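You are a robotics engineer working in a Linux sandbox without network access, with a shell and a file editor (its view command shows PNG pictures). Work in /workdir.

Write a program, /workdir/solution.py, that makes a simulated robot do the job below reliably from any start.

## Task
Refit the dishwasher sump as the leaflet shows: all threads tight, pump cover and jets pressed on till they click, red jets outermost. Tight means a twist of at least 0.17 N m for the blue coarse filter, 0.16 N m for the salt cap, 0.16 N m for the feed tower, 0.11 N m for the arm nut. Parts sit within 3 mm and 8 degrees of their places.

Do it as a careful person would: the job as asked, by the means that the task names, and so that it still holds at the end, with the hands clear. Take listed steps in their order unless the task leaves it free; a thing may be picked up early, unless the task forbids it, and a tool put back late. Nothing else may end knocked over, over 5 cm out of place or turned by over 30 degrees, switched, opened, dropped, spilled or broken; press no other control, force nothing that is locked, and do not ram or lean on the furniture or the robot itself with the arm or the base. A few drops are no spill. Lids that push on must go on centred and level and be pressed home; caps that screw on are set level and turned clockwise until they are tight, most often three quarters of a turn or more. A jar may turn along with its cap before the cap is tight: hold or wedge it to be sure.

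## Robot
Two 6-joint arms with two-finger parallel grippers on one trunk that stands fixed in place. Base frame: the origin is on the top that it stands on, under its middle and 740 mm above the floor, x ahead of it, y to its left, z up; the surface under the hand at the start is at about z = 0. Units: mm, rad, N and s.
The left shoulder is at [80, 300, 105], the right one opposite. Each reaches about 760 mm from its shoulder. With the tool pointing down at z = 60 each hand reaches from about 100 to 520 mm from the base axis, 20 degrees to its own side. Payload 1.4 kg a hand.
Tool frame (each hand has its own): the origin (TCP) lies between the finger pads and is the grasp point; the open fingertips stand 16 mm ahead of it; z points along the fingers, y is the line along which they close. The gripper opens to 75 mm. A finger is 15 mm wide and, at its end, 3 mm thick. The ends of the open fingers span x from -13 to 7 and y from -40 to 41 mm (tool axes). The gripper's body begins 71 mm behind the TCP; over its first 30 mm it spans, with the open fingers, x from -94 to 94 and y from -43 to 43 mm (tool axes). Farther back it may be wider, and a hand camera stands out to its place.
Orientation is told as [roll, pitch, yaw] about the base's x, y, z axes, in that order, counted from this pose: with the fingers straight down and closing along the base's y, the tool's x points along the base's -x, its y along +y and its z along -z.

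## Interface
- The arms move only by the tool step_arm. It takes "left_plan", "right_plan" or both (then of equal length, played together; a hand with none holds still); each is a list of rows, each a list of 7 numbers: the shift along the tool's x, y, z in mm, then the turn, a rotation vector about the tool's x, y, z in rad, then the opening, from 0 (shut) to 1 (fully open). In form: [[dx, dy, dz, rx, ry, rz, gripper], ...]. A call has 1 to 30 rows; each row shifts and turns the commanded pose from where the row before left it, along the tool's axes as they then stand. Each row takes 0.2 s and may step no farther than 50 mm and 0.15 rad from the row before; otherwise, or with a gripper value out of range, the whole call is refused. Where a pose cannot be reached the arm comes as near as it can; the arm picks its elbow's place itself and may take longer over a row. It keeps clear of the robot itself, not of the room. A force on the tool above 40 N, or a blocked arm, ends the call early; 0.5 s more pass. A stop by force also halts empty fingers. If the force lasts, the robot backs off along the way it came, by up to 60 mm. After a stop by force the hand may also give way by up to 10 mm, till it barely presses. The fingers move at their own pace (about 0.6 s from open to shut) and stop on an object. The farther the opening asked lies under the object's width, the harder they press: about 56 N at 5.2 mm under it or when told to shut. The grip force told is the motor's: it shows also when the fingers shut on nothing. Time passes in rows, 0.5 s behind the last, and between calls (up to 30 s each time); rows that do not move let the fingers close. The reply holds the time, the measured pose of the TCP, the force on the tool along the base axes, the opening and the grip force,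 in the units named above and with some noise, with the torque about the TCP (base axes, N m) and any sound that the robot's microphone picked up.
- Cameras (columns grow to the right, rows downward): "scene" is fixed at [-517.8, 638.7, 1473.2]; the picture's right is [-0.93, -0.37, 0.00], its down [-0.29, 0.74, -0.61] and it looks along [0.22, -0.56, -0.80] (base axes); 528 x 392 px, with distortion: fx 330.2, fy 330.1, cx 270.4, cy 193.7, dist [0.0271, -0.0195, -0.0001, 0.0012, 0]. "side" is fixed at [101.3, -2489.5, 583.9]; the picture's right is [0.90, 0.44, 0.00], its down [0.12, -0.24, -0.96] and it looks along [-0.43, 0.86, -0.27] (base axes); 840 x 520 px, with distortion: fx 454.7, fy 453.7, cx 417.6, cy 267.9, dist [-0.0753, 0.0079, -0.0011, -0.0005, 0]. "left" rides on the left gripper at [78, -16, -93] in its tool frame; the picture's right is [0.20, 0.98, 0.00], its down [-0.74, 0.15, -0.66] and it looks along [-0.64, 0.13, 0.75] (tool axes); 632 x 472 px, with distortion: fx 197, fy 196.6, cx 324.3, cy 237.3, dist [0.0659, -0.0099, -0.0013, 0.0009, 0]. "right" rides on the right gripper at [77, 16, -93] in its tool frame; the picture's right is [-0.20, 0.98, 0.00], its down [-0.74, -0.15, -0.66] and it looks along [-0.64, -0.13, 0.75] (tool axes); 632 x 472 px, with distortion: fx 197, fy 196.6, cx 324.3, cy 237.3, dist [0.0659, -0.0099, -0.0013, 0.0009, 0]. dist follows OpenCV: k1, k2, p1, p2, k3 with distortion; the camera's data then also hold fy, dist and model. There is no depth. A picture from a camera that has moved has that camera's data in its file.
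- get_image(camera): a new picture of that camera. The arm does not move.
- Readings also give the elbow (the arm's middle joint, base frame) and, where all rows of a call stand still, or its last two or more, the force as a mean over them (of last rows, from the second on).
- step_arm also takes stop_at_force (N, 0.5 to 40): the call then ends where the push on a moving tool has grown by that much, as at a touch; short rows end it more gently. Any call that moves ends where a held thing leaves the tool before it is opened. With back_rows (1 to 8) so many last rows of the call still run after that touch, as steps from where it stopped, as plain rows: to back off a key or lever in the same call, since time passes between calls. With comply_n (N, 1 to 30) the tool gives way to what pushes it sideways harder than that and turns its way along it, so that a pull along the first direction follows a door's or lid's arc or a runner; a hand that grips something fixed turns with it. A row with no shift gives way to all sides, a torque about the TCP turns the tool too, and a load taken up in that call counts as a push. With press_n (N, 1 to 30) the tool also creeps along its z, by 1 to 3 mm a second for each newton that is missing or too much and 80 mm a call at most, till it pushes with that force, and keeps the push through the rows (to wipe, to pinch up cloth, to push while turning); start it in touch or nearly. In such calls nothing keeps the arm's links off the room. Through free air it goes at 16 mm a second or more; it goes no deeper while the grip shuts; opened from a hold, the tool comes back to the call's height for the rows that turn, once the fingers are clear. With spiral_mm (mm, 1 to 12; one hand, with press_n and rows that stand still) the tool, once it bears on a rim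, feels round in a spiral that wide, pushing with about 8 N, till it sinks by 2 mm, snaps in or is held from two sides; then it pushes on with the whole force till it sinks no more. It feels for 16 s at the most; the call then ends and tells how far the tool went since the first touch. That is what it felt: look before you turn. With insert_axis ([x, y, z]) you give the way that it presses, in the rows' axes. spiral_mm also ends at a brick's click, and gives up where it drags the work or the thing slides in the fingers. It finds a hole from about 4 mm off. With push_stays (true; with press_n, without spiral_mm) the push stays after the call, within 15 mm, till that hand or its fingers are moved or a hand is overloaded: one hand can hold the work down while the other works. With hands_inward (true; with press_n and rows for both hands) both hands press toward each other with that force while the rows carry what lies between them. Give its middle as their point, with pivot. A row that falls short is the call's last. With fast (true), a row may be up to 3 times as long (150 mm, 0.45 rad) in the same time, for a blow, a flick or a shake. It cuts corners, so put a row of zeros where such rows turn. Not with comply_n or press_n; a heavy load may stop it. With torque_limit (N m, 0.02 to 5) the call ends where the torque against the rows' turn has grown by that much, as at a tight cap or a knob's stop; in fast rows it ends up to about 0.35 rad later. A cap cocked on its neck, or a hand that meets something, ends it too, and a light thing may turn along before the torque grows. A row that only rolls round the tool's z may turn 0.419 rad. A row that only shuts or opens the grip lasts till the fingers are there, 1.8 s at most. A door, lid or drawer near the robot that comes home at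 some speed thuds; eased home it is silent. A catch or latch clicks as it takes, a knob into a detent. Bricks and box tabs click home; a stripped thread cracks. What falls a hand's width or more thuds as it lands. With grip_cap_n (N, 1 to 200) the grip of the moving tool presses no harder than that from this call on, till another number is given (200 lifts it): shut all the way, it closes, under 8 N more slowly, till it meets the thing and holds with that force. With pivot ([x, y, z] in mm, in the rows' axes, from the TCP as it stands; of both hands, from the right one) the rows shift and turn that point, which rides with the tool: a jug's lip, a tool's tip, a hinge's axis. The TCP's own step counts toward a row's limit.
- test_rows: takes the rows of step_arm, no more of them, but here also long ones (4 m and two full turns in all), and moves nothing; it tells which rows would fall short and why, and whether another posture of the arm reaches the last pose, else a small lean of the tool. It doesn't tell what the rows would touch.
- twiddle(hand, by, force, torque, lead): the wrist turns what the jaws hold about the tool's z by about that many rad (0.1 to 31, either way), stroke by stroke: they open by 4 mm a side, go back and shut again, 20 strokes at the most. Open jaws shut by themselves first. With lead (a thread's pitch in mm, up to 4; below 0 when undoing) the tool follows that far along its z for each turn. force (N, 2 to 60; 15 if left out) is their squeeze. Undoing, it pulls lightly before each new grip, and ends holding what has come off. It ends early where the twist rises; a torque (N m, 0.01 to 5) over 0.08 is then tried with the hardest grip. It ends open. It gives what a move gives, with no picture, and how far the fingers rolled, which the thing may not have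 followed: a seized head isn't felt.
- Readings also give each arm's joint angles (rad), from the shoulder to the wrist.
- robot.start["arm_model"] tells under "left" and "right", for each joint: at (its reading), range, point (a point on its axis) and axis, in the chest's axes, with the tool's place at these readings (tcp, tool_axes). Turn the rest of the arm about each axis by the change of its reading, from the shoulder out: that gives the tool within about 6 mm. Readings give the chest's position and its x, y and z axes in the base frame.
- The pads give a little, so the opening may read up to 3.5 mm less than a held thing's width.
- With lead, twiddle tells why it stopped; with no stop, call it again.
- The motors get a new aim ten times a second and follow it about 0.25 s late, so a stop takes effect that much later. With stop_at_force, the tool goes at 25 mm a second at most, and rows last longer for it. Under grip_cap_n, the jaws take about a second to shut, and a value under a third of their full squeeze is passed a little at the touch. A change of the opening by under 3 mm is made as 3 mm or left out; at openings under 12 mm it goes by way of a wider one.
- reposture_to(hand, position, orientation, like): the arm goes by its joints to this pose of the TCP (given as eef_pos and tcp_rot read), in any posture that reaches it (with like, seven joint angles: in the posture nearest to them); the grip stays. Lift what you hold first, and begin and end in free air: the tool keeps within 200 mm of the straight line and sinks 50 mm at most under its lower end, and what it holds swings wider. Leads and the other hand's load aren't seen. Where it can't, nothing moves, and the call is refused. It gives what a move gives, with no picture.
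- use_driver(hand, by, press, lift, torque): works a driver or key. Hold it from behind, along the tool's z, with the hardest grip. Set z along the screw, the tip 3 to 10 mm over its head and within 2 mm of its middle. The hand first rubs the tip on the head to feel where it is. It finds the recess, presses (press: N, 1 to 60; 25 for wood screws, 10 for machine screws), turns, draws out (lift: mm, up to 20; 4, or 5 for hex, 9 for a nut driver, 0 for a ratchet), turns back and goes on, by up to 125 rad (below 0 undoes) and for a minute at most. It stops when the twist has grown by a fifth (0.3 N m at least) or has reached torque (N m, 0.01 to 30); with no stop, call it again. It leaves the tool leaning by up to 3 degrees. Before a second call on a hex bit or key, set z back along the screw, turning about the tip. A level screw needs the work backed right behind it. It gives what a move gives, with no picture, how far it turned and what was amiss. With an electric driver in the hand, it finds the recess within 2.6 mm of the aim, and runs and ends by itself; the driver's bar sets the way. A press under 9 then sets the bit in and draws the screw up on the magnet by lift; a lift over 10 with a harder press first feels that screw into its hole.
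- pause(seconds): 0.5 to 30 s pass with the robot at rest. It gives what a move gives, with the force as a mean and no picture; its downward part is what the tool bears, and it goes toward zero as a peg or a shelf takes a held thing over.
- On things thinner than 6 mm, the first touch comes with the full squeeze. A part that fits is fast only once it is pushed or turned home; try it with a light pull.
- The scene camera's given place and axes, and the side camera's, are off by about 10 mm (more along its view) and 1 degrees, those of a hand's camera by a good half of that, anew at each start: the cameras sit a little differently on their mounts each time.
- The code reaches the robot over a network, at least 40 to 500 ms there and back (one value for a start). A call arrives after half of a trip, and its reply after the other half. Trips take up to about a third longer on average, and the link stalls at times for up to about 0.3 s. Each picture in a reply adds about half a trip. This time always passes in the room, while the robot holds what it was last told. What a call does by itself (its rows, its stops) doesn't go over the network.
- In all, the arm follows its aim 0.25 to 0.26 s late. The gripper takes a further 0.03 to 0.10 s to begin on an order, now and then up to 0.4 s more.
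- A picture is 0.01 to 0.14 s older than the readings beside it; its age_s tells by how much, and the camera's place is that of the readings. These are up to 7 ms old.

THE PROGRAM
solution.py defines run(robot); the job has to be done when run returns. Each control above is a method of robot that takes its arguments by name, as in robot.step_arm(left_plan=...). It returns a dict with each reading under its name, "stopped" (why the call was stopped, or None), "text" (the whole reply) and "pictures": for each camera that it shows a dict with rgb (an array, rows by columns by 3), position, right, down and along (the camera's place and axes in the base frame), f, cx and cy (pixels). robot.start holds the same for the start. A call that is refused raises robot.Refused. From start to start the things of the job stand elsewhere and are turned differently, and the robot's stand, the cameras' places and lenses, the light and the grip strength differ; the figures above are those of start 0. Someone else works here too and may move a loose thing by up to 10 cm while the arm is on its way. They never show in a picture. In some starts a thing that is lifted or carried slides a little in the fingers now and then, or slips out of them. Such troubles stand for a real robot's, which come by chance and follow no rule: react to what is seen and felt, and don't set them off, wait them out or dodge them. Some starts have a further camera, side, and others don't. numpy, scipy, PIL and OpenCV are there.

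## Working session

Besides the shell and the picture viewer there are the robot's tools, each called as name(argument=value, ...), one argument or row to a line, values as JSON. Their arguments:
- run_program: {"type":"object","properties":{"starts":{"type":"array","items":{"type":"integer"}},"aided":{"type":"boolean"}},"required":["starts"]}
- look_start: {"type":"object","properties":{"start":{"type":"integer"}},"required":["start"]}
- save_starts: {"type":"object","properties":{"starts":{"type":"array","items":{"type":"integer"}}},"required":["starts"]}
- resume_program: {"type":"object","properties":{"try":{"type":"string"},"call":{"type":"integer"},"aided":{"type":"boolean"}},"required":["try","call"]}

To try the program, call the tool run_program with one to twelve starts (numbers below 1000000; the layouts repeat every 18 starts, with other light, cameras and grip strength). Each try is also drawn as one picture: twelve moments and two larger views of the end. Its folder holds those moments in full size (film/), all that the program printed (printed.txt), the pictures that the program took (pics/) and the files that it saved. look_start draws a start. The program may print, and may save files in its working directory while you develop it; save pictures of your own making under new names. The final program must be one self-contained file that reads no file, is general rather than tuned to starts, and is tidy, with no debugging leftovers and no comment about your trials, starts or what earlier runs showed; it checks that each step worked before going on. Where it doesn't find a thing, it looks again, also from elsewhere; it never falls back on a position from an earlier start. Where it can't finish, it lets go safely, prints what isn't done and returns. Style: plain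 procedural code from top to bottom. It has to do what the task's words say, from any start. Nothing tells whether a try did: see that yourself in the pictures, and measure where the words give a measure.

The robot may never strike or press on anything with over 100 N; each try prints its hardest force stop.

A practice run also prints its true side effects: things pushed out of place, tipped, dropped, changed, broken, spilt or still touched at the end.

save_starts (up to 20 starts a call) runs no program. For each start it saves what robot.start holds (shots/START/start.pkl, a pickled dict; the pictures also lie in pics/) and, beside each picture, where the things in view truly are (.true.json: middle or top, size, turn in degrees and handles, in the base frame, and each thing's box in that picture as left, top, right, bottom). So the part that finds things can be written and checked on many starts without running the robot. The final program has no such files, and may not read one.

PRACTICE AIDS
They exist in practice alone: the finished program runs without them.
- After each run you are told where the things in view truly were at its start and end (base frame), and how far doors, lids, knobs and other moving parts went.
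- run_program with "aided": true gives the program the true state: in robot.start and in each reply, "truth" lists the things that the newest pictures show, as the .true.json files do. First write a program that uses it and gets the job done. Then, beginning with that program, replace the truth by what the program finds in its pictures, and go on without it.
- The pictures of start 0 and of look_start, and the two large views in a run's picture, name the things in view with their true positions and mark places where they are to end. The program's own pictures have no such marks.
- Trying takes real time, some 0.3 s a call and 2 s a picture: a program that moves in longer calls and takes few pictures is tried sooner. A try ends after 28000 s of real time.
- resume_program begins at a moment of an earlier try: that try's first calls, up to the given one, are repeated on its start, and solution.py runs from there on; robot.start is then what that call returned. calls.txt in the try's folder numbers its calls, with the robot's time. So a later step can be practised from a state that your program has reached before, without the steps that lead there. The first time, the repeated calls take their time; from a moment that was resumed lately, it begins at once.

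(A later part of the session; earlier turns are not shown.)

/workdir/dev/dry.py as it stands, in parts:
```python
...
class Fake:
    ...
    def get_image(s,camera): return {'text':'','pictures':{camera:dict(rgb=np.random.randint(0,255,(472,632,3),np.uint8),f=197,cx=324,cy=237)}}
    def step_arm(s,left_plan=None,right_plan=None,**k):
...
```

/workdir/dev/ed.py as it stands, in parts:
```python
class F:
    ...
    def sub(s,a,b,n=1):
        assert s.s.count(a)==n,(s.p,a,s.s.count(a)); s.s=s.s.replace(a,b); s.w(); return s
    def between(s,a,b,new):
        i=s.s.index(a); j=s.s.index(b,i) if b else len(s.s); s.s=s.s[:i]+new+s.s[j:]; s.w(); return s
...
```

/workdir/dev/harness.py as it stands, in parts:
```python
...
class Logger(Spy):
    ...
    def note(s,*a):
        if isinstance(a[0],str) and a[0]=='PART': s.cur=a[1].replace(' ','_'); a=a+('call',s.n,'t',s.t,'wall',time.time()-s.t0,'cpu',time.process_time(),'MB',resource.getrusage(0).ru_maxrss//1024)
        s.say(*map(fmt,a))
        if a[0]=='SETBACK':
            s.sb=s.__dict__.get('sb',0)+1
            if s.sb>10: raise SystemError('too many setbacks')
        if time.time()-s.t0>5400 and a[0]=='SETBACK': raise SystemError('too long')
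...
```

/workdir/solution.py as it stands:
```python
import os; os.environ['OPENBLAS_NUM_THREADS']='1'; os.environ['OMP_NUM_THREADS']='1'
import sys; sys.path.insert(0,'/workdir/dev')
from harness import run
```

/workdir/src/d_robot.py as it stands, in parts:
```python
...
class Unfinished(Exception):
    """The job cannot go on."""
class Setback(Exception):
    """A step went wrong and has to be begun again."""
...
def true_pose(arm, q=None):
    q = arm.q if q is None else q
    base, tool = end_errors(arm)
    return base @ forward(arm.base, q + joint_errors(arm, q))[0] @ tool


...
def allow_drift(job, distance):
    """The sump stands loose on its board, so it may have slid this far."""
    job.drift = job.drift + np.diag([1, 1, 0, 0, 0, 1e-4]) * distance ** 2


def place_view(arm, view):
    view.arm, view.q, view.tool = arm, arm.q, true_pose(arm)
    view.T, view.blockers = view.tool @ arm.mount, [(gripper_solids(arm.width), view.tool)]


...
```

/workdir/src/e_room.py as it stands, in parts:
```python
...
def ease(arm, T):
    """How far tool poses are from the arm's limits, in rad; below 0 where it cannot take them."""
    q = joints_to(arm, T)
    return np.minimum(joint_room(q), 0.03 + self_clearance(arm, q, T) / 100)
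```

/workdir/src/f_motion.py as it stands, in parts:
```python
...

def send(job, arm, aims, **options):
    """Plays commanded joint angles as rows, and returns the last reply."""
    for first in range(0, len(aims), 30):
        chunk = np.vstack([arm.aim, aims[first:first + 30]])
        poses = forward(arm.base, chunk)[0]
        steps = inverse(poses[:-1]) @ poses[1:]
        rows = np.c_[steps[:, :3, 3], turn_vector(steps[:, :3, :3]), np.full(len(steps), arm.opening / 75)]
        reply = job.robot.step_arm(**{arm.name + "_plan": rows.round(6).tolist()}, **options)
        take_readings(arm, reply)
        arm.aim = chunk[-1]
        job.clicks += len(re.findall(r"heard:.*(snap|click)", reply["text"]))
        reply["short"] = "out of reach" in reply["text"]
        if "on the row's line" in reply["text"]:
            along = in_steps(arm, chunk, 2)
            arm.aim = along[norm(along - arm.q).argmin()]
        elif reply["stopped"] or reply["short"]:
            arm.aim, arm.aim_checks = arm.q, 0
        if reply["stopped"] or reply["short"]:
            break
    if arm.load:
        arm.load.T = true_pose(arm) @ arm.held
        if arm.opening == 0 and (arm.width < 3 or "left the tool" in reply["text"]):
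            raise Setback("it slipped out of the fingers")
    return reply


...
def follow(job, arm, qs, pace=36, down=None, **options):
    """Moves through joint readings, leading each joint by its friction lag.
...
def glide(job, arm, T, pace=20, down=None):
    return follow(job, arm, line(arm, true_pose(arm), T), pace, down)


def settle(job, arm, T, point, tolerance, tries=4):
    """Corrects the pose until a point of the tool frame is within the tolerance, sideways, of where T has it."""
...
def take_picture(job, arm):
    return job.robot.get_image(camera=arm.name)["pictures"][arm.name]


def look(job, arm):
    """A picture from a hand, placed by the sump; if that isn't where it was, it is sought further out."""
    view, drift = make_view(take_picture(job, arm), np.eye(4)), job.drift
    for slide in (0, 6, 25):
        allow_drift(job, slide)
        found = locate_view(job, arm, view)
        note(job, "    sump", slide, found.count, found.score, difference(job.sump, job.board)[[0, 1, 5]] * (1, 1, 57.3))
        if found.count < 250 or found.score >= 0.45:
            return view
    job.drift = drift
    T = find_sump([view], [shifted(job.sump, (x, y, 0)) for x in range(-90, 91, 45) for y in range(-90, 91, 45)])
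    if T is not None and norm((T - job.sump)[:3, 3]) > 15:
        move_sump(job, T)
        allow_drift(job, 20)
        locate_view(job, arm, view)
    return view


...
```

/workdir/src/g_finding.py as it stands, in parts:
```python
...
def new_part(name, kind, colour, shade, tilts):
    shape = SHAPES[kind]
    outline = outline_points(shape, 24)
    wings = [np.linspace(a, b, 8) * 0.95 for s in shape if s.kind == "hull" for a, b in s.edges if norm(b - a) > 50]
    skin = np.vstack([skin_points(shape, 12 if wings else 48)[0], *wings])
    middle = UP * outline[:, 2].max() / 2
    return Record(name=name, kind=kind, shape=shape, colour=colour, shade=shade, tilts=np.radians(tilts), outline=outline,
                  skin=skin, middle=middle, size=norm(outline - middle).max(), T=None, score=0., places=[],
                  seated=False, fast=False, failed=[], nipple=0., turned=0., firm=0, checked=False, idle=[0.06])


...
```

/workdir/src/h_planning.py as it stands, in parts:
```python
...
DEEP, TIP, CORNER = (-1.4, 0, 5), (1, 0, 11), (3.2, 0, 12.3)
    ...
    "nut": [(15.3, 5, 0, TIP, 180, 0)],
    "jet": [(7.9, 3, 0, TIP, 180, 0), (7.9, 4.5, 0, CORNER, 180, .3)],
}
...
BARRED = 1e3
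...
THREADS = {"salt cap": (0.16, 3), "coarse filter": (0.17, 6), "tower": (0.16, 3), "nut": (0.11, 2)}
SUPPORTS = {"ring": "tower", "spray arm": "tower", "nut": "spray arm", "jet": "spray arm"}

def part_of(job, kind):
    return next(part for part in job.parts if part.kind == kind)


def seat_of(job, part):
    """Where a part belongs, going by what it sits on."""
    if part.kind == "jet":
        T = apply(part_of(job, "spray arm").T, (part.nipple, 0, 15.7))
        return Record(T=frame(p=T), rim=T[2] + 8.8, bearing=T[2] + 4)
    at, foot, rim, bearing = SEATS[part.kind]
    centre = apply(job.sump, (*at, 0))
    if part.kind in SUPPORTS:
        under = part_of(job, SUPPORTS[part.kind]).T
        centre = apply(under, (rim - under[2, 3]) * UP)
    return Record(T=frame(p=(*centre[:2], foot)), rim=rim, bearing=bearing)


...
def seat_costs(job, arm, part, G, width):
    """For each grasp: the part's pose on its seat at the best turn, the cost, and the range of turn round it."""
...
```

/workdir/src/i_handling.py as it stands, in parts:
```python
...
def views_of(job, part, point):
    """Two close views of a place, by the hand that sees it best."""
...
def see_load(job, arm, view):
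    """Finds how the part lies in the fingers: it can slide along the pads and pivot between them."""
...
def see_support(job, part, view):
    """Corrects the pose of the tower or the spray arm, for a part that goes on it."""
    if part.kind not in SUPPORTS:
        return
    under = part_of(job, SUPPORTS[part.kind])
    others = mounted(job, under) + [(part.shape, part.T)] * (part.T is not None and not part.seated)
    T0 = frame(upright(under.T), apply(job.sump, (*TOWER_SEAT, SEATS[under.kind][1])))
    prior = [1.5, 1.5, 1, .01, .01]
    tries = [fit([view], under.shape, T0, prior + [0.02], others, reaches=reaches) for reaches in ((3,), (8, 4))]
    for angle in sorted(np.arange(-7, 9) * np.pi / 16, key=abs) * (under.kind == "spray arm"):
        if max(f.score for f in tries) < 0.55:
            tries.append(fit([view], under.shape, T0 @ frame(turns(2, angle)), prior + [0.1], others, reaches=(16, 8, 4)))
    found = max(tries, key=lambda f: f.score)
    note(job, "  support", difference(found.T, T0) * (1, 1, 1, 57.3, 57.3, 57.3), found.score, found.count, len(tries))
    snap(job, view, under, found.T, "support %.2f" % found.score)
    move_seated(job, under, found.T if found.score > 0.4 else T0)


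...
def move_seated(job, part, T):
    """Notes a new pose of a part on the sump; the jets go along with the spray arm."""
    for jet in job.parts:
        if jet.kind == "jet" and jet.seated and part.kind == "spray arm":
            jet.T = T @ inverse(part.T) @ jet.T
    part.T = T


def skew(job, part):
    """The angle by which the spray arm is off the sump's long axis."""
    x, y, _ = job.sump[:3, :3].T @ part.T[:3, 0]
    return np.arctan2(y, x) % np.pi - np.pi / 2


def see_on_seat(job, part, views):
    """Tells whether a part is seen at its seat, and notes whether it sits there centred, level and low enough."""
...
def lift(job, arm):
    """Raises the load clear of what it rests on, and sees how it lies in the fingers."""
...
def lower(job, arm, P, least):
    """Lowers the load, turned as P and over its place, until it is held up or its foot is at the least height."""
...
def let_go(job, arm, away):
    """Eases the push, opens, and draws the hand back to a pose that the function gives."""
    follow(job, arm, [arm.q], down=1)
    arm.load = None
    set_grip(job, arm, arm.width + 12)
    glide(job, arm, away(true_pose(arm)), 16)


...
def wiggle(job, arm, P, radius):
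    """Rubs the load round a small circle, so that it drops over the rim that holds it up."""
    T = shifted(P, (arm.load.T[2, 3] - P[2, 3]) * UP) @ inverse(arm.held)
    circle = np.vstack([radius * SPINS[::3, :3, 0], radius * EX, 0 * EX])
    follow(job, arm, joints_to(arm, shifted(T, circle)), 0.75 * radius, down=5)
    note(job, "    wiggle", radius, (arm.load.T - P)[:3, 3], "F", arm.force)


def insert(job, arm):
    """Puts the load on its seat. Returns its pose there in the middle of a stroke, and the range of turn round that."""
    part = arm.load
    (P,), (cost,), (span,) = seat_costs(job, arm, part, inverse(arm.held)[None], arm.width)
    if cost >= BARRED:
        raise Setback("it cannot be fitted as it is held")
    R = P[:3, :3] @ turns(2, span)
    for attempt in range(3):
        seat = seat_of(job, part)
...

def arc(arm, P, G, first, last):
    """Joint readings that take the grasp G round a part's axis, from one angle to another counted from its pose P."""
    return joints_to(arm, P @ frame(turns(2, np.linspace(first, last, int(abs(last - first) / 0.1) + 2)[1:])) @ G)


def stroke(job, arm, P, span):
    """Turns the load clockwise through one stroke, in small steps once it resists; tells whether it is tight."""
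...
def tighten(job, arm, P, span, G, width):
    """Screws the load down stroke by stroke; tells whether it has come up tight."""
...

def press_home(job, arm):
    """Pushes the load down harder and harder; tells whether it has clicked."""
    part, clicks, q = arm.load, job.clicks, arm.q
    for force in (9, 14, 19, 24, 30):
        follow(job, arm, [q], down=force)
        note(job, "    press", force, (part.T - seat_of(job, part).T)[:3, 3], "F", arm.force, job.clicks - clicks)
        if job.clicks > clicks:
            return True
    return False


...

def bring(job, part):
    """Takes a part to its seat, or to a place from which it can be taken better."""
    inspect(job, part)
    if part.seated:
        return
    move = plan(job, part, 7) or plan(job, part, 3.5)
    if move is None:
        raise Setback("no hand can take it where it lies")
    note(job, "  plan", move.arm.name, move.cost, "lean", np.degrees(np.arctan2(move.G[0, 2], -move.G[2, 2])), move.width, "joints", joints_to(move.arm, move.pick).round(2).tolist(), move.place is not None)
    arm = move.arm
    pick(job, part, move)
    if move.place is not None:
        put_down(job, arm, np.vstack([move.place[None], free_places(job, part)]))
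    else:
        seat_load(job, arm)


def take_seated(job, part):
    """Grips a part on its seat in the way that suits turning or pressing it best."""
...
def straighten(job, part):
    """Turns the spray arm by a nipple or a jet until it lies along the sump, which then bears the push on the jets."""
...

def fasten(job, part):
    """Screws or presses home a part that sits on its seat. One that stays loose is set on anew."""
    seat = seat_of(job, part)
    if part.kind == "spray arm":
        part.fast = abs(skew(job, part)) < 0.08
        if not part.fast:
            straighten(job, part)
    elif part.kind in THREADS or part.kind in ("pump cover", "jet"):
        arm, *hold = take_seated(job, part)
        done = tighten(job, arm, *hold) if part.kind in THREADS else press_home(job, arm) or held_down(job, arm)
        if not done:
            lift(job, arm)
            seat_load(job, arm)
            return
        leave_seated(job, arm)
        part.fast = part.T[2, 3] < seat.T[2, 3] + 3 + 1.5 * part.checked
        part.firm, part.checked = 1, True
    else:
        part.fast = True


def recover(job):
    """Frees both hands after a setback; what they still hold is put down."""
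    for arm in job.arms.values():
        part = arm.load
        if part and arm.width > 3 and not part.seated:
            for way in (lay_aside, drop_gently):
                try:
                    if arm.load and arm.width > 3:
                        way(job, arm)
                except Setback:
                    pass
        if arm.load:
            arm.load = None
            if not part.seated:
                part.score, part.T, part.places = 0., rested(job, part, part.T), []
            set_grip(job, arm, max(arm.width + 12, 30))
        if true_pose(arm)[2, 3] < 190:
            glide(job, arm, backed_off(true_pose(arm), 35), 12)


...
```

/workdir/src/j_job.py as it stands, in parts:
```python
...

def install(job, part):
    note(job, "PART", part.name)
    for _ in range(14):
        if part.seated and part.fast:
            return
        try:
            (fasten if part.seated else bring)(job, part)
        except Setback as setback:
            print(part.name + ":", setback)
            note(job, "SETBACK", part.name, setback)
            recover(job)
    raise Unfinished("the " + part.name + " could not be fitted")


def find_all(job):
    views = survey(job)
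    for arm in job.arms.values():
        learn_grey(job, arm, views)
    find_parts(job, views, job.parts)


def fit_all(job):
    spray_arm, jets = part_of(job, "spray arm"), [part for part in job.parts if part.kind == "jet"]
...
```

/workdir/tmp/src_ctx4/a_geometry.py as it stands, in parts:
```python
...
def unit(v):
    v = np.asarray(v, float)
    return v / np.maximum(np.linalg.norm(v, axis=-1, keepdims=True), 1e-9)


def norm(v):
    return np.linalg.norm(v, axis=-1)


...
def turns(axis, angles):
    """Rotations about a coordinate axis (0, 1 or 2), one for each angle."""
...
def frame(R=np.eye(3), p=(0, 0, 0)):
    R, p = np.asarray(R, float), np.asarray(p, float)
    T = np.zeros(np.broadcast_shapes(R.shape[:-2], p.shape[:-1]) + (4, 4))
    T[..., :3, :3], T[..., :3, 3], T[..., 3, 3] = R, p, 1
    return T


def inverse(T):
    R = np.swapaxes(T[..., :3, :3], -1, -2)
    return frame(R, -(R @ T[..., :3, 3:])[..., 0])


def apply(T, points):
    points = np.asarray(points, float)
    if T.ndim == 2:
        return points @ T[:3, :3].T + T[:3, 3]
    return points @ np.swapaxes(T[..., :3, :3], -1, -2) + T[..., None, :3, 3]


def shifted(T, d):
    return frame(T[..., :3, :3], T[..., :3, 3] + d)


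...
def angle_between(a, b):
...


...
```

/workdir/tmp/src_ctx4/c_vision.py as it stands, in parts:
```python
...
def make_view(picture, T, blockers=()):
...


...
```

```bash
cd /workdir; cat dev/ed.py; rm -rf tmp/src_ctx5; cp -r src tmp/src_ctx5; cat > /tmp/e1.py <<'E'
import sys; sys.path.insert(0,'/workdir/dev')
from ed import F
f=F('/workdir/src/f_motion.py')
f.sub('''def send(job, arm, aims, **options):''','''def listen(job, reply):
    job.clicks += len(re.findall(r"heard:.*(snap|click)", reply["text"]))
    return reply


def send(job, arm, aims, **options):''')
f.sub('''reply = job.robot.step_arm(**{arm.name + "_plan": rows.round(6).tolist()}, **options)''','''reply = listen(job, job.robot.step_arm(**{arm.name + "_plan": rows.round(6).tolist()}, **options))''')
f.sub('''        job.clicks += len(re.findall(r"heard:.*(snap|click)", reply["text"]))
        reply["short"]''','''        reply["short"]''')
f.sub('''return job.robot.get_image(camera=arm.name)["pictures"][arm.name]''','''return listen(job, job.robot.get_image(camera=arm.name))["pictures"][arm.name]''')
f.sub('found.count < 250 or','found.count < 140 or')

f=F('/workdir/src/g_finding.py')
f.sub('firm=0, checked=False, idle=[0.06])','firm=0, checked=False, idle=[0.06], presses=0)')

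f=F('/workdir/src/h_planning.py')
f.sub('"jet": [(7.9, 3, 0, TIP, 180, 0), (7.9, 4.5, 0, CORNER, 180, .3)]','"jet": [(7.9, 3.8, 0, TIP, 180, 0), (7.9, 4.8, 0, CORNER, 180, .3)]')
f.sub('bearing=T[2] + 4)','bearing=T[2] + 2.5)')
f.sub('''SUPPORTS = {''','''SNAPS = ("pump cover", "jet")
SUPPORTS = {''')

f=F('/workdir/src/i_handling.py')
f.sub('''    """Corrects the pose of the tower or the spray arm, for a part that goes on it."""
    if part.kind not in SUPPORTS:
        return
''','''    """Corrects the pose of the tower or the spray arm, for a part that goes on it; tells whether that was seen."""
    if part.kind not in SUPPORTS:
        return True
''')
f.sub('''    move_seated(job, under, found.T if found.score > 0.4 else T0)
''','''    move_seated(job, under, found.T if found.score > 0.37 else T0)
    return found.score > 0.37


def see_sump(job):
    """Looks at the sump anew, which may have been pushed, and at the spray arm, which turns freely."""
    spray_arm = part_of(job, "spray arm")
    allow_drift(job, 2)
    for view in views_of(job, spray_arm, apply(job.sump, 60 * UP))[1:]:
        if spray_arm.seated:
            see_support(job, part_of(job, "jet"), view)
''')
f.between('def insert(job, arm):','def arc(arm','''def rub_down(job, arm, P):
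    """Lowers the load, rubbing it round where it is held up; tells whether it has got down onto its seat."""
    part, seat = arm.load, seat_of(job, arm.load)
    for radius in (1, 2.5, 4.5, 2.5, 0):
        lower(job, arm, P, seat.bearing - 4)
        if part.T[2, 3] < min(seat.bearing + 2.5, seat.rim - 4) or not radius:
            return part.T[2, 3] < seat.bearing + 3
        wiggle(job, arm, P, radius)


def slip_over(job, arm, P):
    """Lowers a jet and sees whether it is over its nipple. If it stands on top, that tells how far it is from the camera."""
    part = arm.load
    lower(job, arm, P, P[2, 3] + 1)
    wiggle(job, arm, P, 1.2)
    view = make_view(take_picture(job, arm), np.eye(4))
    place_view(arm, view)
    sight, before = unit(part.T[:3, 3] - view.T[:3, 3]), part.T
    see_load(job, arm, view)
    if not see_support(job, part, view):
        raise Setback("the spray arm is not where it was")
    seat = seat_of(job, part)
    part.T = shifted(part.T, sight * (sight @ (before - part.T)[:3, 3]))
    misses = part.T[:3, 3] - seat.T[:3, 3] - np.linspace(0, 3, 7)[:, None] * UP
    along = misses @ sight
    doubt = np.hypot(along / 2.5, norm(misses - along[:, None] * sight) / 0.6).min()
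    depth = np.clip((seat.rim - part.T[2, 3]) * sight[2] / (sight[2] ** 2 + 0.04), -6, 6) * (doubt > 3)
    note(job, "  slip", misses[0], "sight", sight * 100, "doubt", doubt, "depth", depth)
    part.T = shifted(part.T, depth * sight)
    arm.held = inverse(view.tool) @ part.T
    return doubt <= 3


def insert(job, arm):
    """Puts the load on its seat. Returns its pose there in the middle of a stroke, and the range of turn round that."""
    part = arm.load
    (P,), (cost,), (span,) = seat_costs(job, arm, part, shifted(inverse(arm.held), 2.5 * UP)[None], arm.width)
    if cost >= BARRED:
        raise Setback("it cannot be fitted as it is held")
    R = P[:3, :3] @ turns(2, span)
    for attempt in range(4):
        seat = seat_of(job, part)
        T = frame(R, (*seat.T[:2, 3], seat.rim + 9)) @ inverse(arm.held)
        if attempt:
            glide(job, arm, shifted(true_pose(arm), (seat.rim + 7 - part.T[2, 3]) * UP), 10, down=0)
        (glide if attempt else travel)(job, arm, T)
        view = look(job, arm)
        if not (attempt and part.kind == "jet"):
            see_load(job, arm, view)
        see_support(job, part, view)
        seat = seat_of(job, part)
        P = frame(R, seat.T[:3, 3])
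        T = shifted(P, (seat.rim + 3.5 - P[2, 3]) * UP) @ inverse(arm.held)
        if ease(arm, T) < 0:
            raise Setback("it has slid too far in the fingers")
        glide(job, arm, T)
        settle(job, arm, T, arm.held[:3, 3], 0.8, 5)
        note(job, "  hover", (part.T - P)[:3, 3], np.degrees(angle_between(part.T[:3, 2], UP)), "rim", seat.rim - P[2, 3], "bearing", seat.bearing - P[2, 3])
        part.seated = (slip_over if part.kind == "jet" else rub_down)(job, arm, P) or clicked(job, part)
        allow_drift(job, 0.7)
        if part.seated:
            return frame(R @ turns(2, -span), (*seat.T[:2, 3], min(part.T[2, 3], seat.bearing))), span
    raise Setback("it does not go onto its seat")


''')
f.between('def press_home(job, arm):','def bring(job, part):','''def clicked(job, part):
    return part.kind in SNAPS and job.clicks > 0


def press_home(job, arm):
    """Pushes the load down harder and harder until it clicks."""
    part, q = arm.load, arm.q
    part.presses += 1
    for force in (9, 14, 19, 24, 30):
        if not clicked(job, part):
            follow(job, arm, [q], down=force)
            note(job, "    press", force, (part.T - seat_of(job, part).T)[:3, 3], "F", arm.force, job.clicks)


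def leave_seated(job, arm):
    """Lets go of the load on its seat, and makes sure that it sits there: by its click, by a look, or by two more."""
    part = arm.load
    let_go(job, arm, lambda T: shifted(T, 35 * UP))
    allow_drift(job, 1.5 if part.kind in THREADS else 0.5)
    see_on_seat(job, part, [look(job, arm)])
    if clicked(job, part):
        part.T, part.seated, part.fast = seat_of(job, part).T, True, True
    if not part.seated:
        see_on_seat(job, part, views_of(job, part, apply(seat_of(job, part).T, part.middle)) or [look(job, arm)])
    if not part.seated:
        part.fast = False
        raise Setback("it does not sit on its seat")


def seat_load(job, arm):
    """Puts the load on its seat, starts its thread or presses it home, and lets go."""
    part = arm.load
    P, span = insert(job, arm)
    part.turned, part.firm, part.idle, part.presses = 0, 0, [0.06], 0
    if part.kind in THREADS:
        stroke(job, arm, P, span)
    elif part.kind in SNAPS and true_pose(arm)[2, 2] < -0.65:
        press_home(job, arm)
    leave_seated(job, arm)


''')
f.between('def fasten(job, part):','def recover(job):','''def fasten(job, part):
    """Screws or presses home a part that sits on its seat. One that stays loose is set on anew."""
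    if part.kind == "spray arm":
        part.fast = abs(skew(job, part)) < 0.1
        if not part.fast:
            straighten(job, part)
    elif part.kind in THREADS:
        arm, *hold = take_seated(job, part)
        if tighten(job, arm, *hold):
            leave_seated(job, arm)
            part.fast = part.T[2, 3] < seat_of(job, part).T[2, 3] + 3 + 1.5 * part.checked
            part.firm, part.checked = 1, True
        else:
            lift(job, arm)
            seat_load(job, arm)
    elif part.kind in SNAPS:
        arm = take_seated(job, part)[0]
        if part.presses < 4:
            press_home(job, arm)
            leave_seated(job, arm)
        else:
            lift(job, arm)
            seat_load(job, arm)
    else:
        part.fast = True


''')

f=F('/workdir/src/j_job.py')
f.between('def install(job, part):','def find_all(job):','''def install(job, part):
    note(job, "PART", part.name)
    job.clicks, upset = 0, False
    for _ in range(14):
        if clicked(job, part):
            part.T, part.seated, part.fast = seat_of(job, part).T, True, True
        if part.seated and part.fast:
            return
        try:
            if upset:
                see_sump(job)
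            upset = False
            (fasten if part.seated else bring)(job, part)
        except Setback as setback:
            print(part.name + ":", setback)
            note(job, "SETBACK", part.name, setback)
            recover(job)
            upset = True
    raise Unfinished("the " + part.name + " could not be fitted")


''')
E
python /tmp/e1.py; cd dev; timeout 500 python dry.py 7 2>&1 | tail -30
```

```text
class F:
    def __init__(s,f): s.p='/workdir/'+f; s.s=open(s.p).read()
    def sub(s,a,b,n=1):
        assert s.s.count(a)==n,(s.p,a,s.s.count(a)); s.s=s.s.replace(a,b); s.w(); return s
    def between(s,a,b,new):
        i=s.s.index(a); j=s.s.index(b,i) if b else len(s.s); s.s=s.s[:i]+new+s.s[j:]; s.w(); return s
    def w(s): open(s.p,'w').write(s.s)
7 calls 634 pics 142 t 1028 cpu 79 touch 224Traceback (most recent call last):
  File "/tmp/e1.py", line 3, in <module>
    f=F('/workdir/src/f_motion.py')
  File "/workdir/dev/ed.py", line 2, in __init__
    def __init__(s,f): s.p='/workdir/'+f; s.s=open(s.p).read()
                                              ~~~~^^^^^
FileNotFoundError: [Errno 2] No such file or directory: '/workdir//workdir/src/f_motion.py'
```

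```bash
cd /workdir; sed -i "s#F('/workdir/#F('#" /tmp/e1.py; cat >> /tmp/e1.py <<'E'
f=F('src/i_handling.py')
f.sub('if part and arm.width > 3 and not part.seated:','if part and arm.width > 3 and not (part.seated or clicked(job, part)):')
E
python /tmp/e1.py; cat dev/dry.py; cd dev; timeout 500 python dry.py 7 2>&1 | tail -30
```

```text
from harness import *
import c_vision,d_robot,f_motion,g_finding,i_handling,h_planning
J=pickle.load(open('../tmp/jobs.pkl','rb'))
os.makedirs('/tmp/dry',exist_ok=True); os.chdir('/tmp/dry')
def full(job,p): s=seat_of(job,p); return (s.bearing-s.T[2,3])/THREADS[p.kind][1]*6.28 if p.kind in THREADS else 18
class Fake:
    class Refused(Exception): pass
    def __init__(s,job):
        s.job=job; s.T={h:forward(a.base,a.q)[0] for h,a in job.arms.items()}; s.w={h:75 for h in s.T}; s.t=0; s.start={'t':0}; s.q={h:a.q for h,a in job.arms.items()}
    def get_image(s,camera): return {'text':'','pictures':{camera:dict(rgb=np.random.randint(0,255,(472,632,3),np.uint8),f=197,cx=324,cy=237)}}
    def step_arm(s,left_plan=None,right_plan=None,**k):
        h='left' if left_plan else 'right'; rows=np.array(left_plan or right_plan); arm=s.job.arms[h]; text=''
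        assert len(rows)<=30 and norm(rows[:,:3]).max()<50 and norm(rows[:,3:6]).max()<.15,rows
        for r in rows:
            s.T[h]=s.T[h]@frame(turn(r[3:6]),r[:3]); q=joints_for(arm.base,s.T[h]); s.q[h]=s.q[h].clip(q-FRICTION_LAG,q+FRICTION_LAG)
            if joint_room(q)<-.02: print('   limit',q.round(2).tolist())
            b,rad=hand_balls(arm,max(r[6]*75,s.w[h])); c=clearance(apply(true_pose(arm,q),b)[None],rad,surroundings(s.job,arm,s.job.cur))[0]
            if c<-5 and s.T[h][2,3]>0 and not (arm.load and norm(rows[:,:3]).max()<12): s.job.robot.say('   TOUCH',round(c,1))
        s.t+=.2*len(rows)+.8
        s.w[h]=rows[-1,6]*75 or s.width-1.7
        T=forward(arm.base,s.q[h])[0]; tq=0
        if arm.load:
            P=true_pose(arm,joints_for(arm.base,T))@arm.held; seat=seat_of(s.job,arm.load)
            on=norm((P-seat.T)[:2,3])<9
            floor=(seat.T[2,3] if arm.load.seated else seat.bearing) if on else rested(s.job,arm.load,P)[2,3]
            if on and floor-P[2,3]>12: text='heard: snap'; arm.load.turned=20; floor=seat.T[2,3]
            T=shifted(T,UP*max(floor-P[2,3],0)); tq=.06+.5*(arm.load.turned>full(s.job,arm.load))
        return {'t':s.t,'text':text,'stopped':None,h+'_eef_pos':T[:3,3],h+'_tcp_rot':Rotation.from_matrix(T[:3,:3]@np.diag([-1.,1,-1])).as_euler('xyz'),h+'_gripper_width':s.w[h],h+'_wrist_force':[0,0,0],h+'_ft_torque':[0,0,tq]}
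def fakefit(views,shape,T0,spread,*a,**k): return Record(T=T0,score=.7,count=100,information=np.zeros((6,6)))
for m in (c_vision,d_robot,f_motion,g_finding,i_handling): m.fit=fakefit
i_handling.seek=lambda job,views,part,*a:[Record(T=part.T,score=.7)]
i_handling.colour_contrast=lambda *a:1
g0=i_handling.grip
def grip2(job,arm,part,T,width,*a): job.robot.r.width=width; job.cur=part; return g0(job,arm,part,T,width,*a)
i_handling.grip=grip2
s0=i_handling.see_on_seat
def sos(job,part,views):
    part.T=frame(part.T[:3,:3],(*seat_of(job,part).T[:2,3],seat_of(job,part).T[2,3] if part.turned>full(job,part) else seat_of(job,part).bearing))
    i_handling.fit=lambda views,shape,T0,spread,*a,**k:Record(T=T0,score=.7-.01*abs(T0[2,3]-part.T[2,3]),count=100)
    r=s0(job,part,views); i_handling.fit=fakefit; return r
i_handling.see_on_seat=sos
def ph(job,arm): arm.load.turned=20; return True
i_handling.press_home=ph
for s in map(int,sys.argv[1:]):
    job=J[s]; old=job.parts; job.parts=[new_part(*p) for p in PARTS]
    for p,o in zip(job.parts,old): p.T=o.T; p.score=.7
    job.parts=[p for p in job.parts if p.T is not None]
    job.board=job.sump; job.drift=np.zeros((6,6)); job.clicks=0; job.cur=None
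    for a in job.arms.values(): a.q=a.aim=joints_to(a,rest_pose(a)); a.load=None; a.opening=a.width=75; a.aim_checks=2
    job.robot=Logger(Fake(job)); job.robot.snap=lambda *a:0; job.robot.keep=lambda *a:0; t0=time.time()
    try: fit_all(job)
    except Unfinished as e: print('UNF',e)
    print(s,'calls',job.robot.n,'pics',job.robot.pics,'t',round(job.robot.r.t),'cpu',round(time.time()-t0),'touch',open('log.txt').read().count('TOUCH'))
UNF the pump cover could not be fitted
7 calls 220 pics 61 t 238 cpu 32 touch 0
```

```bash
cd /workdir/dev; sed -i 's/def ph(job,arm): arm.load.turned=20; return True/def ph(job,arm): arm.load.turned=20; job.clicks+=1/' dry.py; timeout 500 python dry.py 7 2>&1 | tail -30; grep -c SETBACK /tmp/dry/log.txt; grep -A14 "PART green" /tmp/dry/log.txt | head -40 | cut -c1-200
```

```text
    ~~~~~~~~~~~~~~~~~~~~~~~~~~~~~~~~~~^^^^^^^^^^^
  File "/workdir/src/i_handling.py", line 437, in bring
    seat_load(job, arm)
    ~~~~~~~~~^^^^^^^^^^
  File "/workdir/src/i_handling.py", line 414, in seat_load
    P, span = insert(job, arm)
              ~~~~~~^^^^^^^^^^
  File "/workdir/src/i_handling.py", line 335, in insert
    raise Setback("it does not go onto its seat")
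d_robot.Setback: it does not go onto its seat

During handling of the above exception, another exception occurred:

Traceback (most recent call last):
  File "/workdir/dev/dry.py", line 51, in <module>
    try: fit_all(job)
         ~~~~~~~^^^^^
  File "/workdir/src/j_job.py", line 43, in fit_all
    install(job, part)
    ~~~~~~~^^^^^^^^^^^
  File "/workdir/src/j_job.py", line 21, in install
    note(job, "SETBACK", part.name, setback)
    ~~~~^^^^^^^^^^^^^^^^^^^^^^^^^^^^^^^^^^^^
  File "/workdir/src/a_geometry.py", line 140, in note
    if hasattr(job.robot, "note"): job.robot.note(*a)  # DEV
                                   ~~~~~~~~~~~~~~^^^^
  File "/workdir/dev/harness.py", line 22, in note
    if s.sb>10: raise SystemError('too many setbacks')
                ^^^^^^^^^^^^^^^^^^^^^^^^^^^^^^^^^^^^^^
SystemError: too many setbacks
11
PART green jet call 514 t 876.00 wall 49.41 cpu 63.46 MB 186
    sump 0 100 0.70 [0.0 0.0 0.0]
    sump 0 100 0.70 [0.0 0.0 0.0]
  inspect [394.2 -166.0 20.0] right ((0.70 [394.2 -166.0 20.0] 0.00))
  plan right 2.64 lean 25.00 15.80 joints (0.38 0.13 2.07 0.46 0.02 0.10) False
    sump 0 100 0.70 [0.0 0.0 0.0]
  again [0.0 0.0 0.0] 0.70 100 1
    sump 0 100 0.70 [0.0 0.0 0.0]
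  again [0.0 0.0 0.0] 0.70 100 1
  grip right miss [-0.0 -0.2 -0.0] width 14.10 15.80 F [0.0 0.0 0.0]
    sump 0 100 0.70 [0.0 0.0 0.0]
  load [-0.0 -0.0 0.0 -0.0 0.0 0.0] 0.70 100 y 0.00
    sump 0 100 0.70 [0.0 0.0 0.0]
  load [0.0 0.0 -0.0 0.0 -0.0 0.0] 0.70 100 y 0.00
  support [0.0 0.0 0.0 0.0 0.0 0.0] 0.70 100 2
```

```bash
cd /workdir/dev; grep -A40 "PART green" /tmp/dry/log.txt | grep -v sump | sed -n 8,30p | cut -c1-200
```

```text
  load [0.0 0.0 -0.0 0.0 -0.0 0.0] 0.70 100 y 0.00
  support [0.0 0.0 0.0 0.0 0.0 0.0] 0.70 100 2
  hover [-0.1 -0.0 11.9] 0.08 rim 8.80 bearing 2.50
    lower 4.92 [0.0 -0.0 4.9] F [0.0 0.0 0.0]
    lower 1.00 [0.1 0.0 2.5] F [0.0 0.0 0.0]
   TOUCH -7.3
   TOUCH -7.7
   TOUCH -6.6
   TOUCH -7.8
   TOUCH -7.8
   TOUCH -7.7
   TOUCH -7.5
   TOUCH -7.3
   TOUCH -7.1
   TOUCH -8.0
   TOUCH -7.8
    wiggle 1.20 [-10.3 -9.7 -17.6] F [0.0 0.0 0.0]
  load [-0.0 -0.0 -0.0 -0.0 0.0 0.0] 0.70 100 y -0.00
  support [0.0 0.0 0.0 0.0 0.0 0.0] 0.70 100 2
  slip [-10.3 -9.7 -17.6] sight [62.8 49.8 -59.8] doubt 37.68 depth -6.00
  support [0.0 0.0 0.0 0.0 0.0 0.0] 0.70 100 2
  hover [0.5 -0.5 11.8] 0.12 rim 8.80 bearing 2.50
    lower 4.79 [0.5 -0.6 5.1] F [0.0 0.0 0.0]
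```

```bash
cd /workdir/dev; sed -i 's/^i_handling.press_home=ph/i_handling.press_home=ph; i_handling.wiggle=lambda *a:0/' dry.py; timeout 500 python dry.py 7 2>&1 | tail -30; grep -c SETBACK /tmp/dry/log.txt; grep "slip\|PART" /tmp/dry/log.txt | tail -12 | cut -c1-200
```

```text
7 calls 644 pics 146 t 1032 cpu 85 touch 198
0
PART green jet call 520 t 878.40 wall 53.05 cpu 64.63 MB 186
  slip [0.1 0.0 2.5] sight [66.3 52.9 -52.9] doubt 0.07 depth -0.00
PART spray arm call 542 t 904.60 wall 55.67 cpu 68.46 MB 186
PART green jet call 542 t 904.60 wall 55.67 cpu 68.46 MB 186
  slip [-0.2 -0.3 2.5] sight [84.8 -16.9 -50.2] doubt 0.51 depth -0.00
PART spray arm call 564 t 931.00 wall 59.10 cpu 73.12 MB 186
PART red jet call 564 t 931.00 wall 59.10 cpu 73.12 MB 186
  slip [0.4 -0.5 2.5] sight [81.6 43.3 -38.4] doubt 1.07 depth -0.00
PART spray arm call 586 t 958.40 wall 61.83 cpu 77.51 MB 186
PART red jet call 586 t 958.40 wall 61.83 cpu 77.51 MB 186
  slip [-0.1 -0.1 2.5] sight [12.2 -5.8 -99.1] doubt 0.21 depth -0.00
PART spray arm call 644 t 1031.80 wall 84.88 cpu 114.95 MB 249
```

resume_program(
  try="015_start25",
  call=717,
  aided=true,
)

```text
start 25: the program ran to its end; ended at 1979 s after 593 calls; force stops 0; side effects: none; picture: runs/017_start25/film.png
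truly, at the start (base frame, mm): pump impeller middle [162.0, 85.0, 14.0], turned -43.0 degrees; flat sieve middle [433.0, 295.0, 19.0], turned -90.0 degrees; fine filter middle [403.0, 390.0, 32.0], turned -173.0 degrees; salt strainer middle [399.0, -123.0, 24.0], turned -135.0 degrees; spray arm middle [246.0, 60.0, 24.0], turned -90.0 degrees; pump cover middle [172.0, -84.0, 17.0], turned 2.0 degrees; blue coarse filter middle [294.0, 459.0, 37.0], turned -37.0 degrees; salt cap middle [479.0, -350.0, 27.0], turned -159.0 degrees; feed tower middle [502.0, 470.0, 27.0], turned 47.0 degrees; arm nut middle [148.0, 312.0, 10.0], turned 9.0 degrees; red jet middle [456.0, -105.0, 20.0], turned 26.0 degrees; green jet middle [401.0, -170.0, 20.0], turned -90.0 degrees; red jet middle [410.0, -378.0, 9.0], turned -36.0 degrees; dishwasher sump middle [400.0, 60.0, 32.0], turned -90.0 degrees; red tea towel middle [366.0, -531.0, 25.0], its own corners [[510.0, -547.0, 1.0], [363.0, -467.0, 3.0], [269.0, -610.0, 1.0], [381.0, -602.0, 1.0]], 21% lying open; beige work board middle [358.0, 60.0, 11.0], turned -90.0 degrees
truly, at the end (base frame, mm): flat sieve middle [384.0, 142.0, 43.0], turned -120.0 degrees; fine filter middle [383.0, 142.0, 56.0], turned 134.0 degrees; spray arm middle [422.0, 60.0, 119.0], turned -91.0 degrees; pump cover middle [348.0, 9.0, 52.0], turned 23.0 degrees; blue coarse filter middle [383.0, 142.0, 63.0], turned -39.0 degrees; salt cap middle [435.0, -40.0, 51.0], turned -54.0 degrees; feed tower middle [422.0, 60.0, 87.0], turned 139.0 degrees; arm nut middle [422.0, 60.0, 135.0], turned 80.0 degrees; red jet middle [410.0, -378.0, 9.0], turned -36.0 degrees; red tea towel middle [366.0, -531.0, 25.0], its own corners [[510.0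, -547.0, 1.0], [363.0, -467.0, 3.0], [269.0, -610.0, 1.0], [381.0, -602.0, 1.0]], 21% lying open
green jet: it does not go onto its seat
green jet: the spray arm is not where it was
green jet: it does not go onto its seat
green jet: it does not go onto its seat
green jet: the spray arm is not where it was
green jet: it does not go onto its seat
red jet: it does not sit on its seat
Stopped: the red jet was not found
Not done: red jet, red jet
```

```bash
cd /workdir; cut -c1-200 runs/017_start25/log.txt | grep -v "^    sump 0\|KEEP\|^PART.*call 718" | grep -v "inspect\|again" | head -130
```

```text
  support [-1.1 -0.3 -0.7 -0.1 -0.7 13.1] 0.45 296 18
      #1 p1 support 0.45: mine-true [-2.1 -0.6 -1.5] true [423.0, 60.0, 119.0] tilt 0 yaw -78.0 [106.0, 131.0]
  on seat snug [0.4 -0.2 -0.5] 0.61 free [0.4 -0.2 -0.8] 2.80 0.65 90 miss 0.49
      #2 p1 seat 0.61: mine-true [-0.8 -0.8 -0.4] true [422.0, 60.0, 135.0] tilt 0 yaw 80.0 [125.0, 145.0]
  straighten left -0.42 -12.80 [392.0 181.6 141.5]
  grip left miss [-0.0 -0.4 0.1] width 6.70 7.60 F [1.4 -1.1 -0.3]
  support [-1.0 -0.1 -0.7 -0.1 -0.1 0.0] 0.45 58 2
      #4 p3 support 0.45: mine-true [-1.0 -0.4 -0.8] true [422.0, 60.0, 87.0] tilt 0 yaw 139.0 [35.0, 139.0]
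  on seat snug [0.2 0.2 -0.5] 0.47 free [4.5 -0.1 -0.1] 10.05 0.53 271 miss 0.27
      #5 p3 seat 0.47: mine-true [-2.0 -0.1 -1.2] true [423.0, 60.0, 119.0] tilt 0 yaw -90.0 [106.0, 131.0]
PART green jet call 727 t 1224.70 wall 30.64 cpu 3.60 MB 131
  plan right 2.64 lean 25.00 15.80 joints (0.37 0.13 2.07 0.46 -0.01 0.03) False
  grip right miss [0.5 0.8 -1.1] width 14.40 15.80 F [-0.1 -1.1 2.8]
  load [-0.2 0.4 -1.3 -0.0 0.7 0.0] 0.63 57 y 0.42
      #10 p8 load 0.63: mine-true [-2.9 -0.6 1.0] true [392.0, -173.0, 57.0] tilt 0 yaw -89.0 [48.0, 66.0]
  load [0.3 0.2 -0.5 -0.3 -0.3 0.2] 0.57 58 y 0.63
      #11 p9 load 0.57: mine-true [-3.7 -0.9 -0.4] true [423.0, -8.0, 150.0] tilt 1 yaw -65.0 [141.0, 159.0]
  support [-2.0 0.5 -0.4 0.2 -0.4 0.1] 0.55 312 3
      #12 p9 support 0.55: mine-true [-3.0 0.0 -1.1] true [423.0, 60.0, 119.0] tilt 0 yaw -90.0 [106.0, 131.0]
  hover [0.6 -0.1 12.1] 0.06 rim 8.80 bearing 2.50
    lower 5.11 [0.4 -0.5 6.9] F [1.6 1.0 1.5]
    lower 1.00 [0.5 -1.0 5.0] F [2.1 1.5 4.9]
    wiggle 1.20 [-2.3 -1.9 -0.4] F [3.9 3.3 6.2]
  load [3.5 0.7 -3.8 -1.1 24.3 0.8] 0.57 69 y 1.28
      #13 p10 load 0.57: mine-true [-4.9 -1.4 1.8] true [421.0, -9.0, 129.0] tilt 1 yaw -65.0 [120.0, 138.0]
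  support [-1.8 -0.8 -0.1 1.3 0.1 -3.7] 0.41 282 18
      #14 p10 support 0.41: mine-true [-2.7 -0.4 -0.9] true [423.0, 59.0, 119.0] tilt 3 yaw -92.0 [98.0, 141.0]
  slip [1.0 -0.7 -0.3] sight [63.1 52.1 -57.5] doubt 2.00 depth -0.00
    press 9 [0.9 -1.4 -2.7] F [0.2 1.6 7.3] 0
    press 14 [-0.5 -1.9 -4.7] F [0.4 0.1 10.5] 0
  ! 753 t 1258.9 heard: snap
    press 19 [-1.7 -1.9 -6.8] F [-0.8 -0.3 13.9] 1
  support [-1.0 -0.2 -0.5 -0.0 -0.4 1.7] 0.55 273 18
      #15 p11 support 0.55: mine-true [-1.0 -0.6 -1.2] true [422.0, 60.0, 119.0] tilt 0 yaw -92.0 [106.0, 131.0]
  on seat snug [-0.1 -0.3 1.0] 0.73 free [-0.2 -0.4 1.1] 0.60 0.74 70 miss 0.28
      #16 p11 seat 0.73: mine-true [-2.1 -1.0 0.2] true [420.0, -8.0, 131.0] tilt 0 yaw -65.0 [122.0, 140.0]
PART spray arm call 757 t 1262.50 wall 128.61 cpu 10.53 MB 145
PART green jet call 757 t 1262.50 wall 128.61 cpu 10.53 MB 145
  plan left 2.64 lean 25.00 15.80 joints (-1.13 0.80 1.05 0.81 -0.01 -0.05) False
  grip left miss [0.6 0.6 1.0] width 14.70 15.80 F [0.0 0.3 0.5]
  load [-1.4 -0.3 -0.3 0.7 1.2 -0.3] 0.60 53 y -0.33
      #21 p16 load 0.60: mine-true [-0.1 -1.3 0.2] true [294.0, -169.0, 54.0] tilt 1 yaw 152.0 [45.0, 63.0]
  load [-0.1 -0.2 0.3 0.5 1.1 -0.3] 0.58 54 y -0.54
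      #22 p17 load 0.58: mine-true [1.9 -0.2 -2.1] true [421.0, 127.0, 149.0] tilt 2 yaw -165.0 [140.0, 158.0]
  support [-1.6 0.7 -0.6 0.0 -0.2 0.3] 0.46 267 18
      #23 p17 support 0.46: mine-true [-1.6 0.3 -1.4] true [422.0, 60.0, 119.0] tilt 0 yaw -92.0 [106.0, 131.0]
  hover [-0.2 -0.4 11.9] 0.07 rim 8.80 bearing 2.50
    lower 4.92 [1.2 -0.5 7.5] F [1.2 -0.7 1.1]
    wiggle 1.20 [-2.8 0.2 4.3] F [1.4 -0.8 3.9]
  load [0.2 -0.1 0.2 0.4 1.1 -0.2] 0.56 54 y -0.63
      #24 p18 load 0.56: mine-true [1.5 -0.5 -1.9] true [419.0, 129.0, 136.0] tilt 2 yaw -165.0 [127.0, 146.0]
  support [-0.8 -0.8 -1.7 -0.7 -0.1 5.9] 0.41 262 18
      #25 p18 support 0.41: mine-true [-0.7 -1.0 -2.5] true [422.0, 60.0, 119.0] tilt 3 yaw -90.0 [98.0, 141.0]
  slip [3.3 1.5 6.0] sight [84.3 -20.6 -49.7] doubt 7.64 depth -4.83
  support [-2.0 -0.8 0.4 -0.1 -0.2 -4.4] 0.47 275 18
      #26 p19 support 0.47: mine-true [-2.9 -0.2 -0.4] true [423.0, 59.0, 119.0] tilt 0 yaw -90.0 [106.0, 131.0]
  hover [0.2 -0.4 12.2] 0.10 rim 8.80 bearing 2.50
    lower 5.20 [1.0 -0.4 7.0] F [2.1 -2.1 3.2]
    lower 1.00 [1.9 -0.4 6.0] F [-0.2 -0.6 4.1]
    wiggle 1.20 [0.9 -0.5 5.6] F [0.9 -1.7 5.3]
  load [-2.5 0.3 3.8 0.2 1.0 -0.1] 0.59 54 y -0.66
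      #27 p20 load 0.59: mine-true [1.7 -0.5 -2.6] true [424.0, 126.0, 137.0] tilt 4 yaw -165.0 [127.0, 146.0]
  support [-0.9 -0.7 -1.9 -1.3 -0.2 2.7] 0.40 264 18
      #28 p20 support 0.40: mine-true [-0.9 -0.8 -2.7] true [422.0, 60.0, 119.0] tilt 4 yaw -91.0 [97.0, 141.0]
  slip [3.0 -0.9 9.3] sight [85.8 -21.0 -46.8] doubt 11.67 depth 0.83
  support [-1.5 -0.6 0.2 0.0 -0.2 -3.4] 0.45 262 18
      #29 p21 support 0.45: mine-true [-2.4 -0.0 -0.6] true [423.0, 59.0, 119.0] tilt 0 yaw -91.0 [106.0, 131.0]
  hover [-0.3 0.1 13.8] 0.05 rim 8.80 bearing 2.50
    lower 6.77 [0.6 -0.1 8.8] F [0.7 -0.2 1.4]
    lower 1.00 [0.2 0.1 1.9] F [1.1 0.1 0.4]
    wiggle 1.20 [-2.6 1.0 -2.1] F [2.5 -1.5 5.3]
  load [0.1 0.1 0.7 -0.0 1.6 0.0] 0.52 41 y -0.79
      #30 p22 load 0.52: mine-true [-1.8 0.1 -0.9] true [422.0, 128.0, 129.0] tilt 4 yaw -165.0 [119.0, 138.0]
  support [-0.9 -1.3 -1.5 -0.8 -0.2 5.3] 0.43 259 18
      #31 p22 support 0.43: mine-true [-0.9 -1.5 -2.3] true [422.0, 60.0, 119.0] tilt 4 yaw -90.0 [97.0, 141.0]
  slip [2.9 1.8 0.2] sight [85.8 -20.4 -47.2] doubt 4.18 depth -6.00
  support [-2.5 -0.4 0.3 0.3 -0.3 -3.7] 0.46 276 18
      #32 p23 support 0.46: mine-true [-2.5 -0.9 -0.5] true [422.0, 60.0, 119.0] tilt 0 yaw -90.0 [106.0, 131.0]
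  hover [0.2 -0.4 13.0] 0.13 rim 8.80 bearing 2.50
    lower 5.99 [2.5 -0.3 8.6] F [1.4 -0.3 3.3]
    wiggle 1.20 [1.0 -0.7 7.7] F [1.1 -1.2 5.3]
  load [-1.1 -0.6 1.1 0.1 -1.1 -0.3] 0.53 62 y -1.77
      #33 p24 load 0.53: mine-true [-5.8 0.7 1.5] true [427.0, 125.0, 137.0] tilt 6 yaw -165.0 [127.0, 147.0]
  support [-0.8 -1.1 -1.8 -0.9 -0.2 2.9] 0.41 283 18
      #34 p24 support 0.41: mine-true [-0.8 -1.3 -2.5] true [422.0, 60.0, 119.0] tilt 4 yaw -90.0 [97.0, 141.0]
  slip [2.7 -0.9 11.4] sight [87.6 -21.1 -43.4] doubt 14.62 depth 4.89
SETBACK green jet it does not go onto its seat
    pull [1.9 -0.6 7.1] F [-0.1 0.3 -0.8]
  load [-2.3 0.7 3.6 0.4 2.3 -0.1] 0.61 54 y -0.86
      #35 p25 load 0.61: mine-true [1.7 -1.0 -2.1] true [421.0, 129.0, 183.0] tilt 7 yaw -165.0 [173.0, 193.0]
  put down [428.8 249.8 11.0] 0.00 0.17
  load [-0.2 0.1 -0.1 -0.3 -1.6 0.2] 0.58 54 y -0.73
      #36 p26 load 0.58: mine-true [3.9 -2.1 -1.1] true [424.0, 257.0, 47.0] tilt 8 yaw 151.0 [37.0, 57.0]
    lower -4.52 [5.2 0.2 0.8] F [-0.1 1.8 3.0]
  support [0.2 -0.4 -0.0 -0.1 -0.0 -8.5] 0.48 238 18
      #37 p28 support 0.48: mine-true [-0.7 0.3 -0.8] true [423.0, 59.0, 119.0] tilt 0 yaw -95.0 [106.0, 131.0]
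  plan left 2.82 lean 30.00 15.80 joints (-0.02 0.24 1.93 0.65 0.44 0.97) False
  grip left miss [-0.3 -2.9 0.9] width 14.40 15.80 F [1.3 0.0 0.3]
  load [-0.3 -0.9 3.0 0.1 17.9 0.1] 0.66 57 y -0.88
      #42 p33 load 0.66: mine-true [4.7 -3.7 -3.6] true [429.0, 256.0, 58.0] tilt 0 yaw 151.0 [49.0, 67.0]
  load [-0.7 0.2 0.9 -0.0 0.9 -0.1] 0.61 58 y -0.71
      #43 p34 load 0.61: mine-true [6.3 -5.2 -2.6] true [421.0, 133.0, 149.0] tilt 18 yaw -174.0 [137.0, 161.0]
  support [0.2 -2.0 -0.3 0.3 -0.3 -5.2] 0.43 282 18
      #44 p34 support 0.43: mine-true [0.2 -1.5 -1.1] true [422.0, 59.0, 119.0] tilt 0 yaw -100.0 [106.0, 131.0]
  hover [-0.6 -0.3 11.3] 0.12 rim 8.80 bearing 2.50
    lower 4.34 [0.4 -0.6 6.4] F [-0.7 0.3 0.9]
    lower 1.00 [0.6 -0.7 3.9] F [-0.1 0.3 1.0]
    wiggle 1.20 [-2.6 0.2 0.6] F [3.0 -1.0 4.6]
  load [-0.3 0.1 0.4 -0.1 -0.6 0.1] 0.57 56 y -0.60
      #45 p35 load 0.57: mine-true [5.4 -5.4 -3.6] true [427.0, 130.0, 135.0] tilt 19 yaw -174.0 [123.0, 147.0]
  support [0.6 -1.6 -1.1 -0.7 0.3 4.8] 0.33 260 18
      #46 p35 support 0.33: mine-true [0.8 -1.8 -1.9] true [422.0, 60.0, 119.0] tilt 4 yaw -98.0 [98.0, 141.0]
SETBACK green jet the spray arm is not where it was
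    pull [1.0 -0.4 9.6] F [0.2 0.3 -1.2]
  load [-0.2 -0.1 0.2 -0.1 0.2 0.2] 0.61 58 y -0.65
      #47 p36 load 0.61: mine-true [7.8 -4.6 -1.7] true [414.0, 135.0, 184.0] tilt 19 yaw -174.0 [172.0, 196.0]
  put down [228.8 -190.2 11.0] 0.00 1.50
  load [-0.6 0.2 0.9 -0.1 0.3 -0.0] 0.61 58 y -0.42
      #48 p37 load 0.61: mine-true [-0.1 -8.8 -1.8] true [228.0, -173.0, 47.0] tilt 19 yaw 142.0 [35.0, 59.0]
    lower -5.30 [1.1 -1.7 0.2] F [-0.2 3.0 4.6]
  support [-0.9 0.4 -0.3 -0.1 0.0 1.1] 0.49 219 18
      #49 p39 support 0.49: mine-true [-0.8 1.0 -1.0] true [422.0, 59.0, 119.0] tilt 0 yaw -99.0 [106.0, 131.0]
  plan left 2.65 lean 20.00 15.80 joints (-1.26 0.85 0.96 0.94 -0.02 -0.09) False
  grip left miss [-0.2 0.3 -0.5] width 14.40 15.80 F [-1.4 2.0 0.2]
  load [-0.7 -0.3 -0.5 0.4 1.7 -0.2] 0.61 49 y -0.28
      #54 p44 load 0.61: mine-true [-0.6 -2.9 -1.4] true [229.0, -179.0, 54.0] tilt 0 yaw 140.0 [44.0, 63.0]
  load [-0.0 -0.0 0.3 0.2 1.4 -0.1] 0.55 49 y -0.32
      #55 p45 load 0.55: mine-true [3.3 -1.4 -3.0] true [430.0, 129.0, 150.0] tilt 3 yaw -178.0 [140.0, 159.0]
  support [-1.2 -0.4 -0.6 -0.1 -0.1 0.4] 0.48 267 18
      #56 p45 support 0.48: mine-true [-1.1 0.3 -1.3] true [422.0, 59.0, 119.0] tilt 0 yaw -99.0 [106.0, 131.0]
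```

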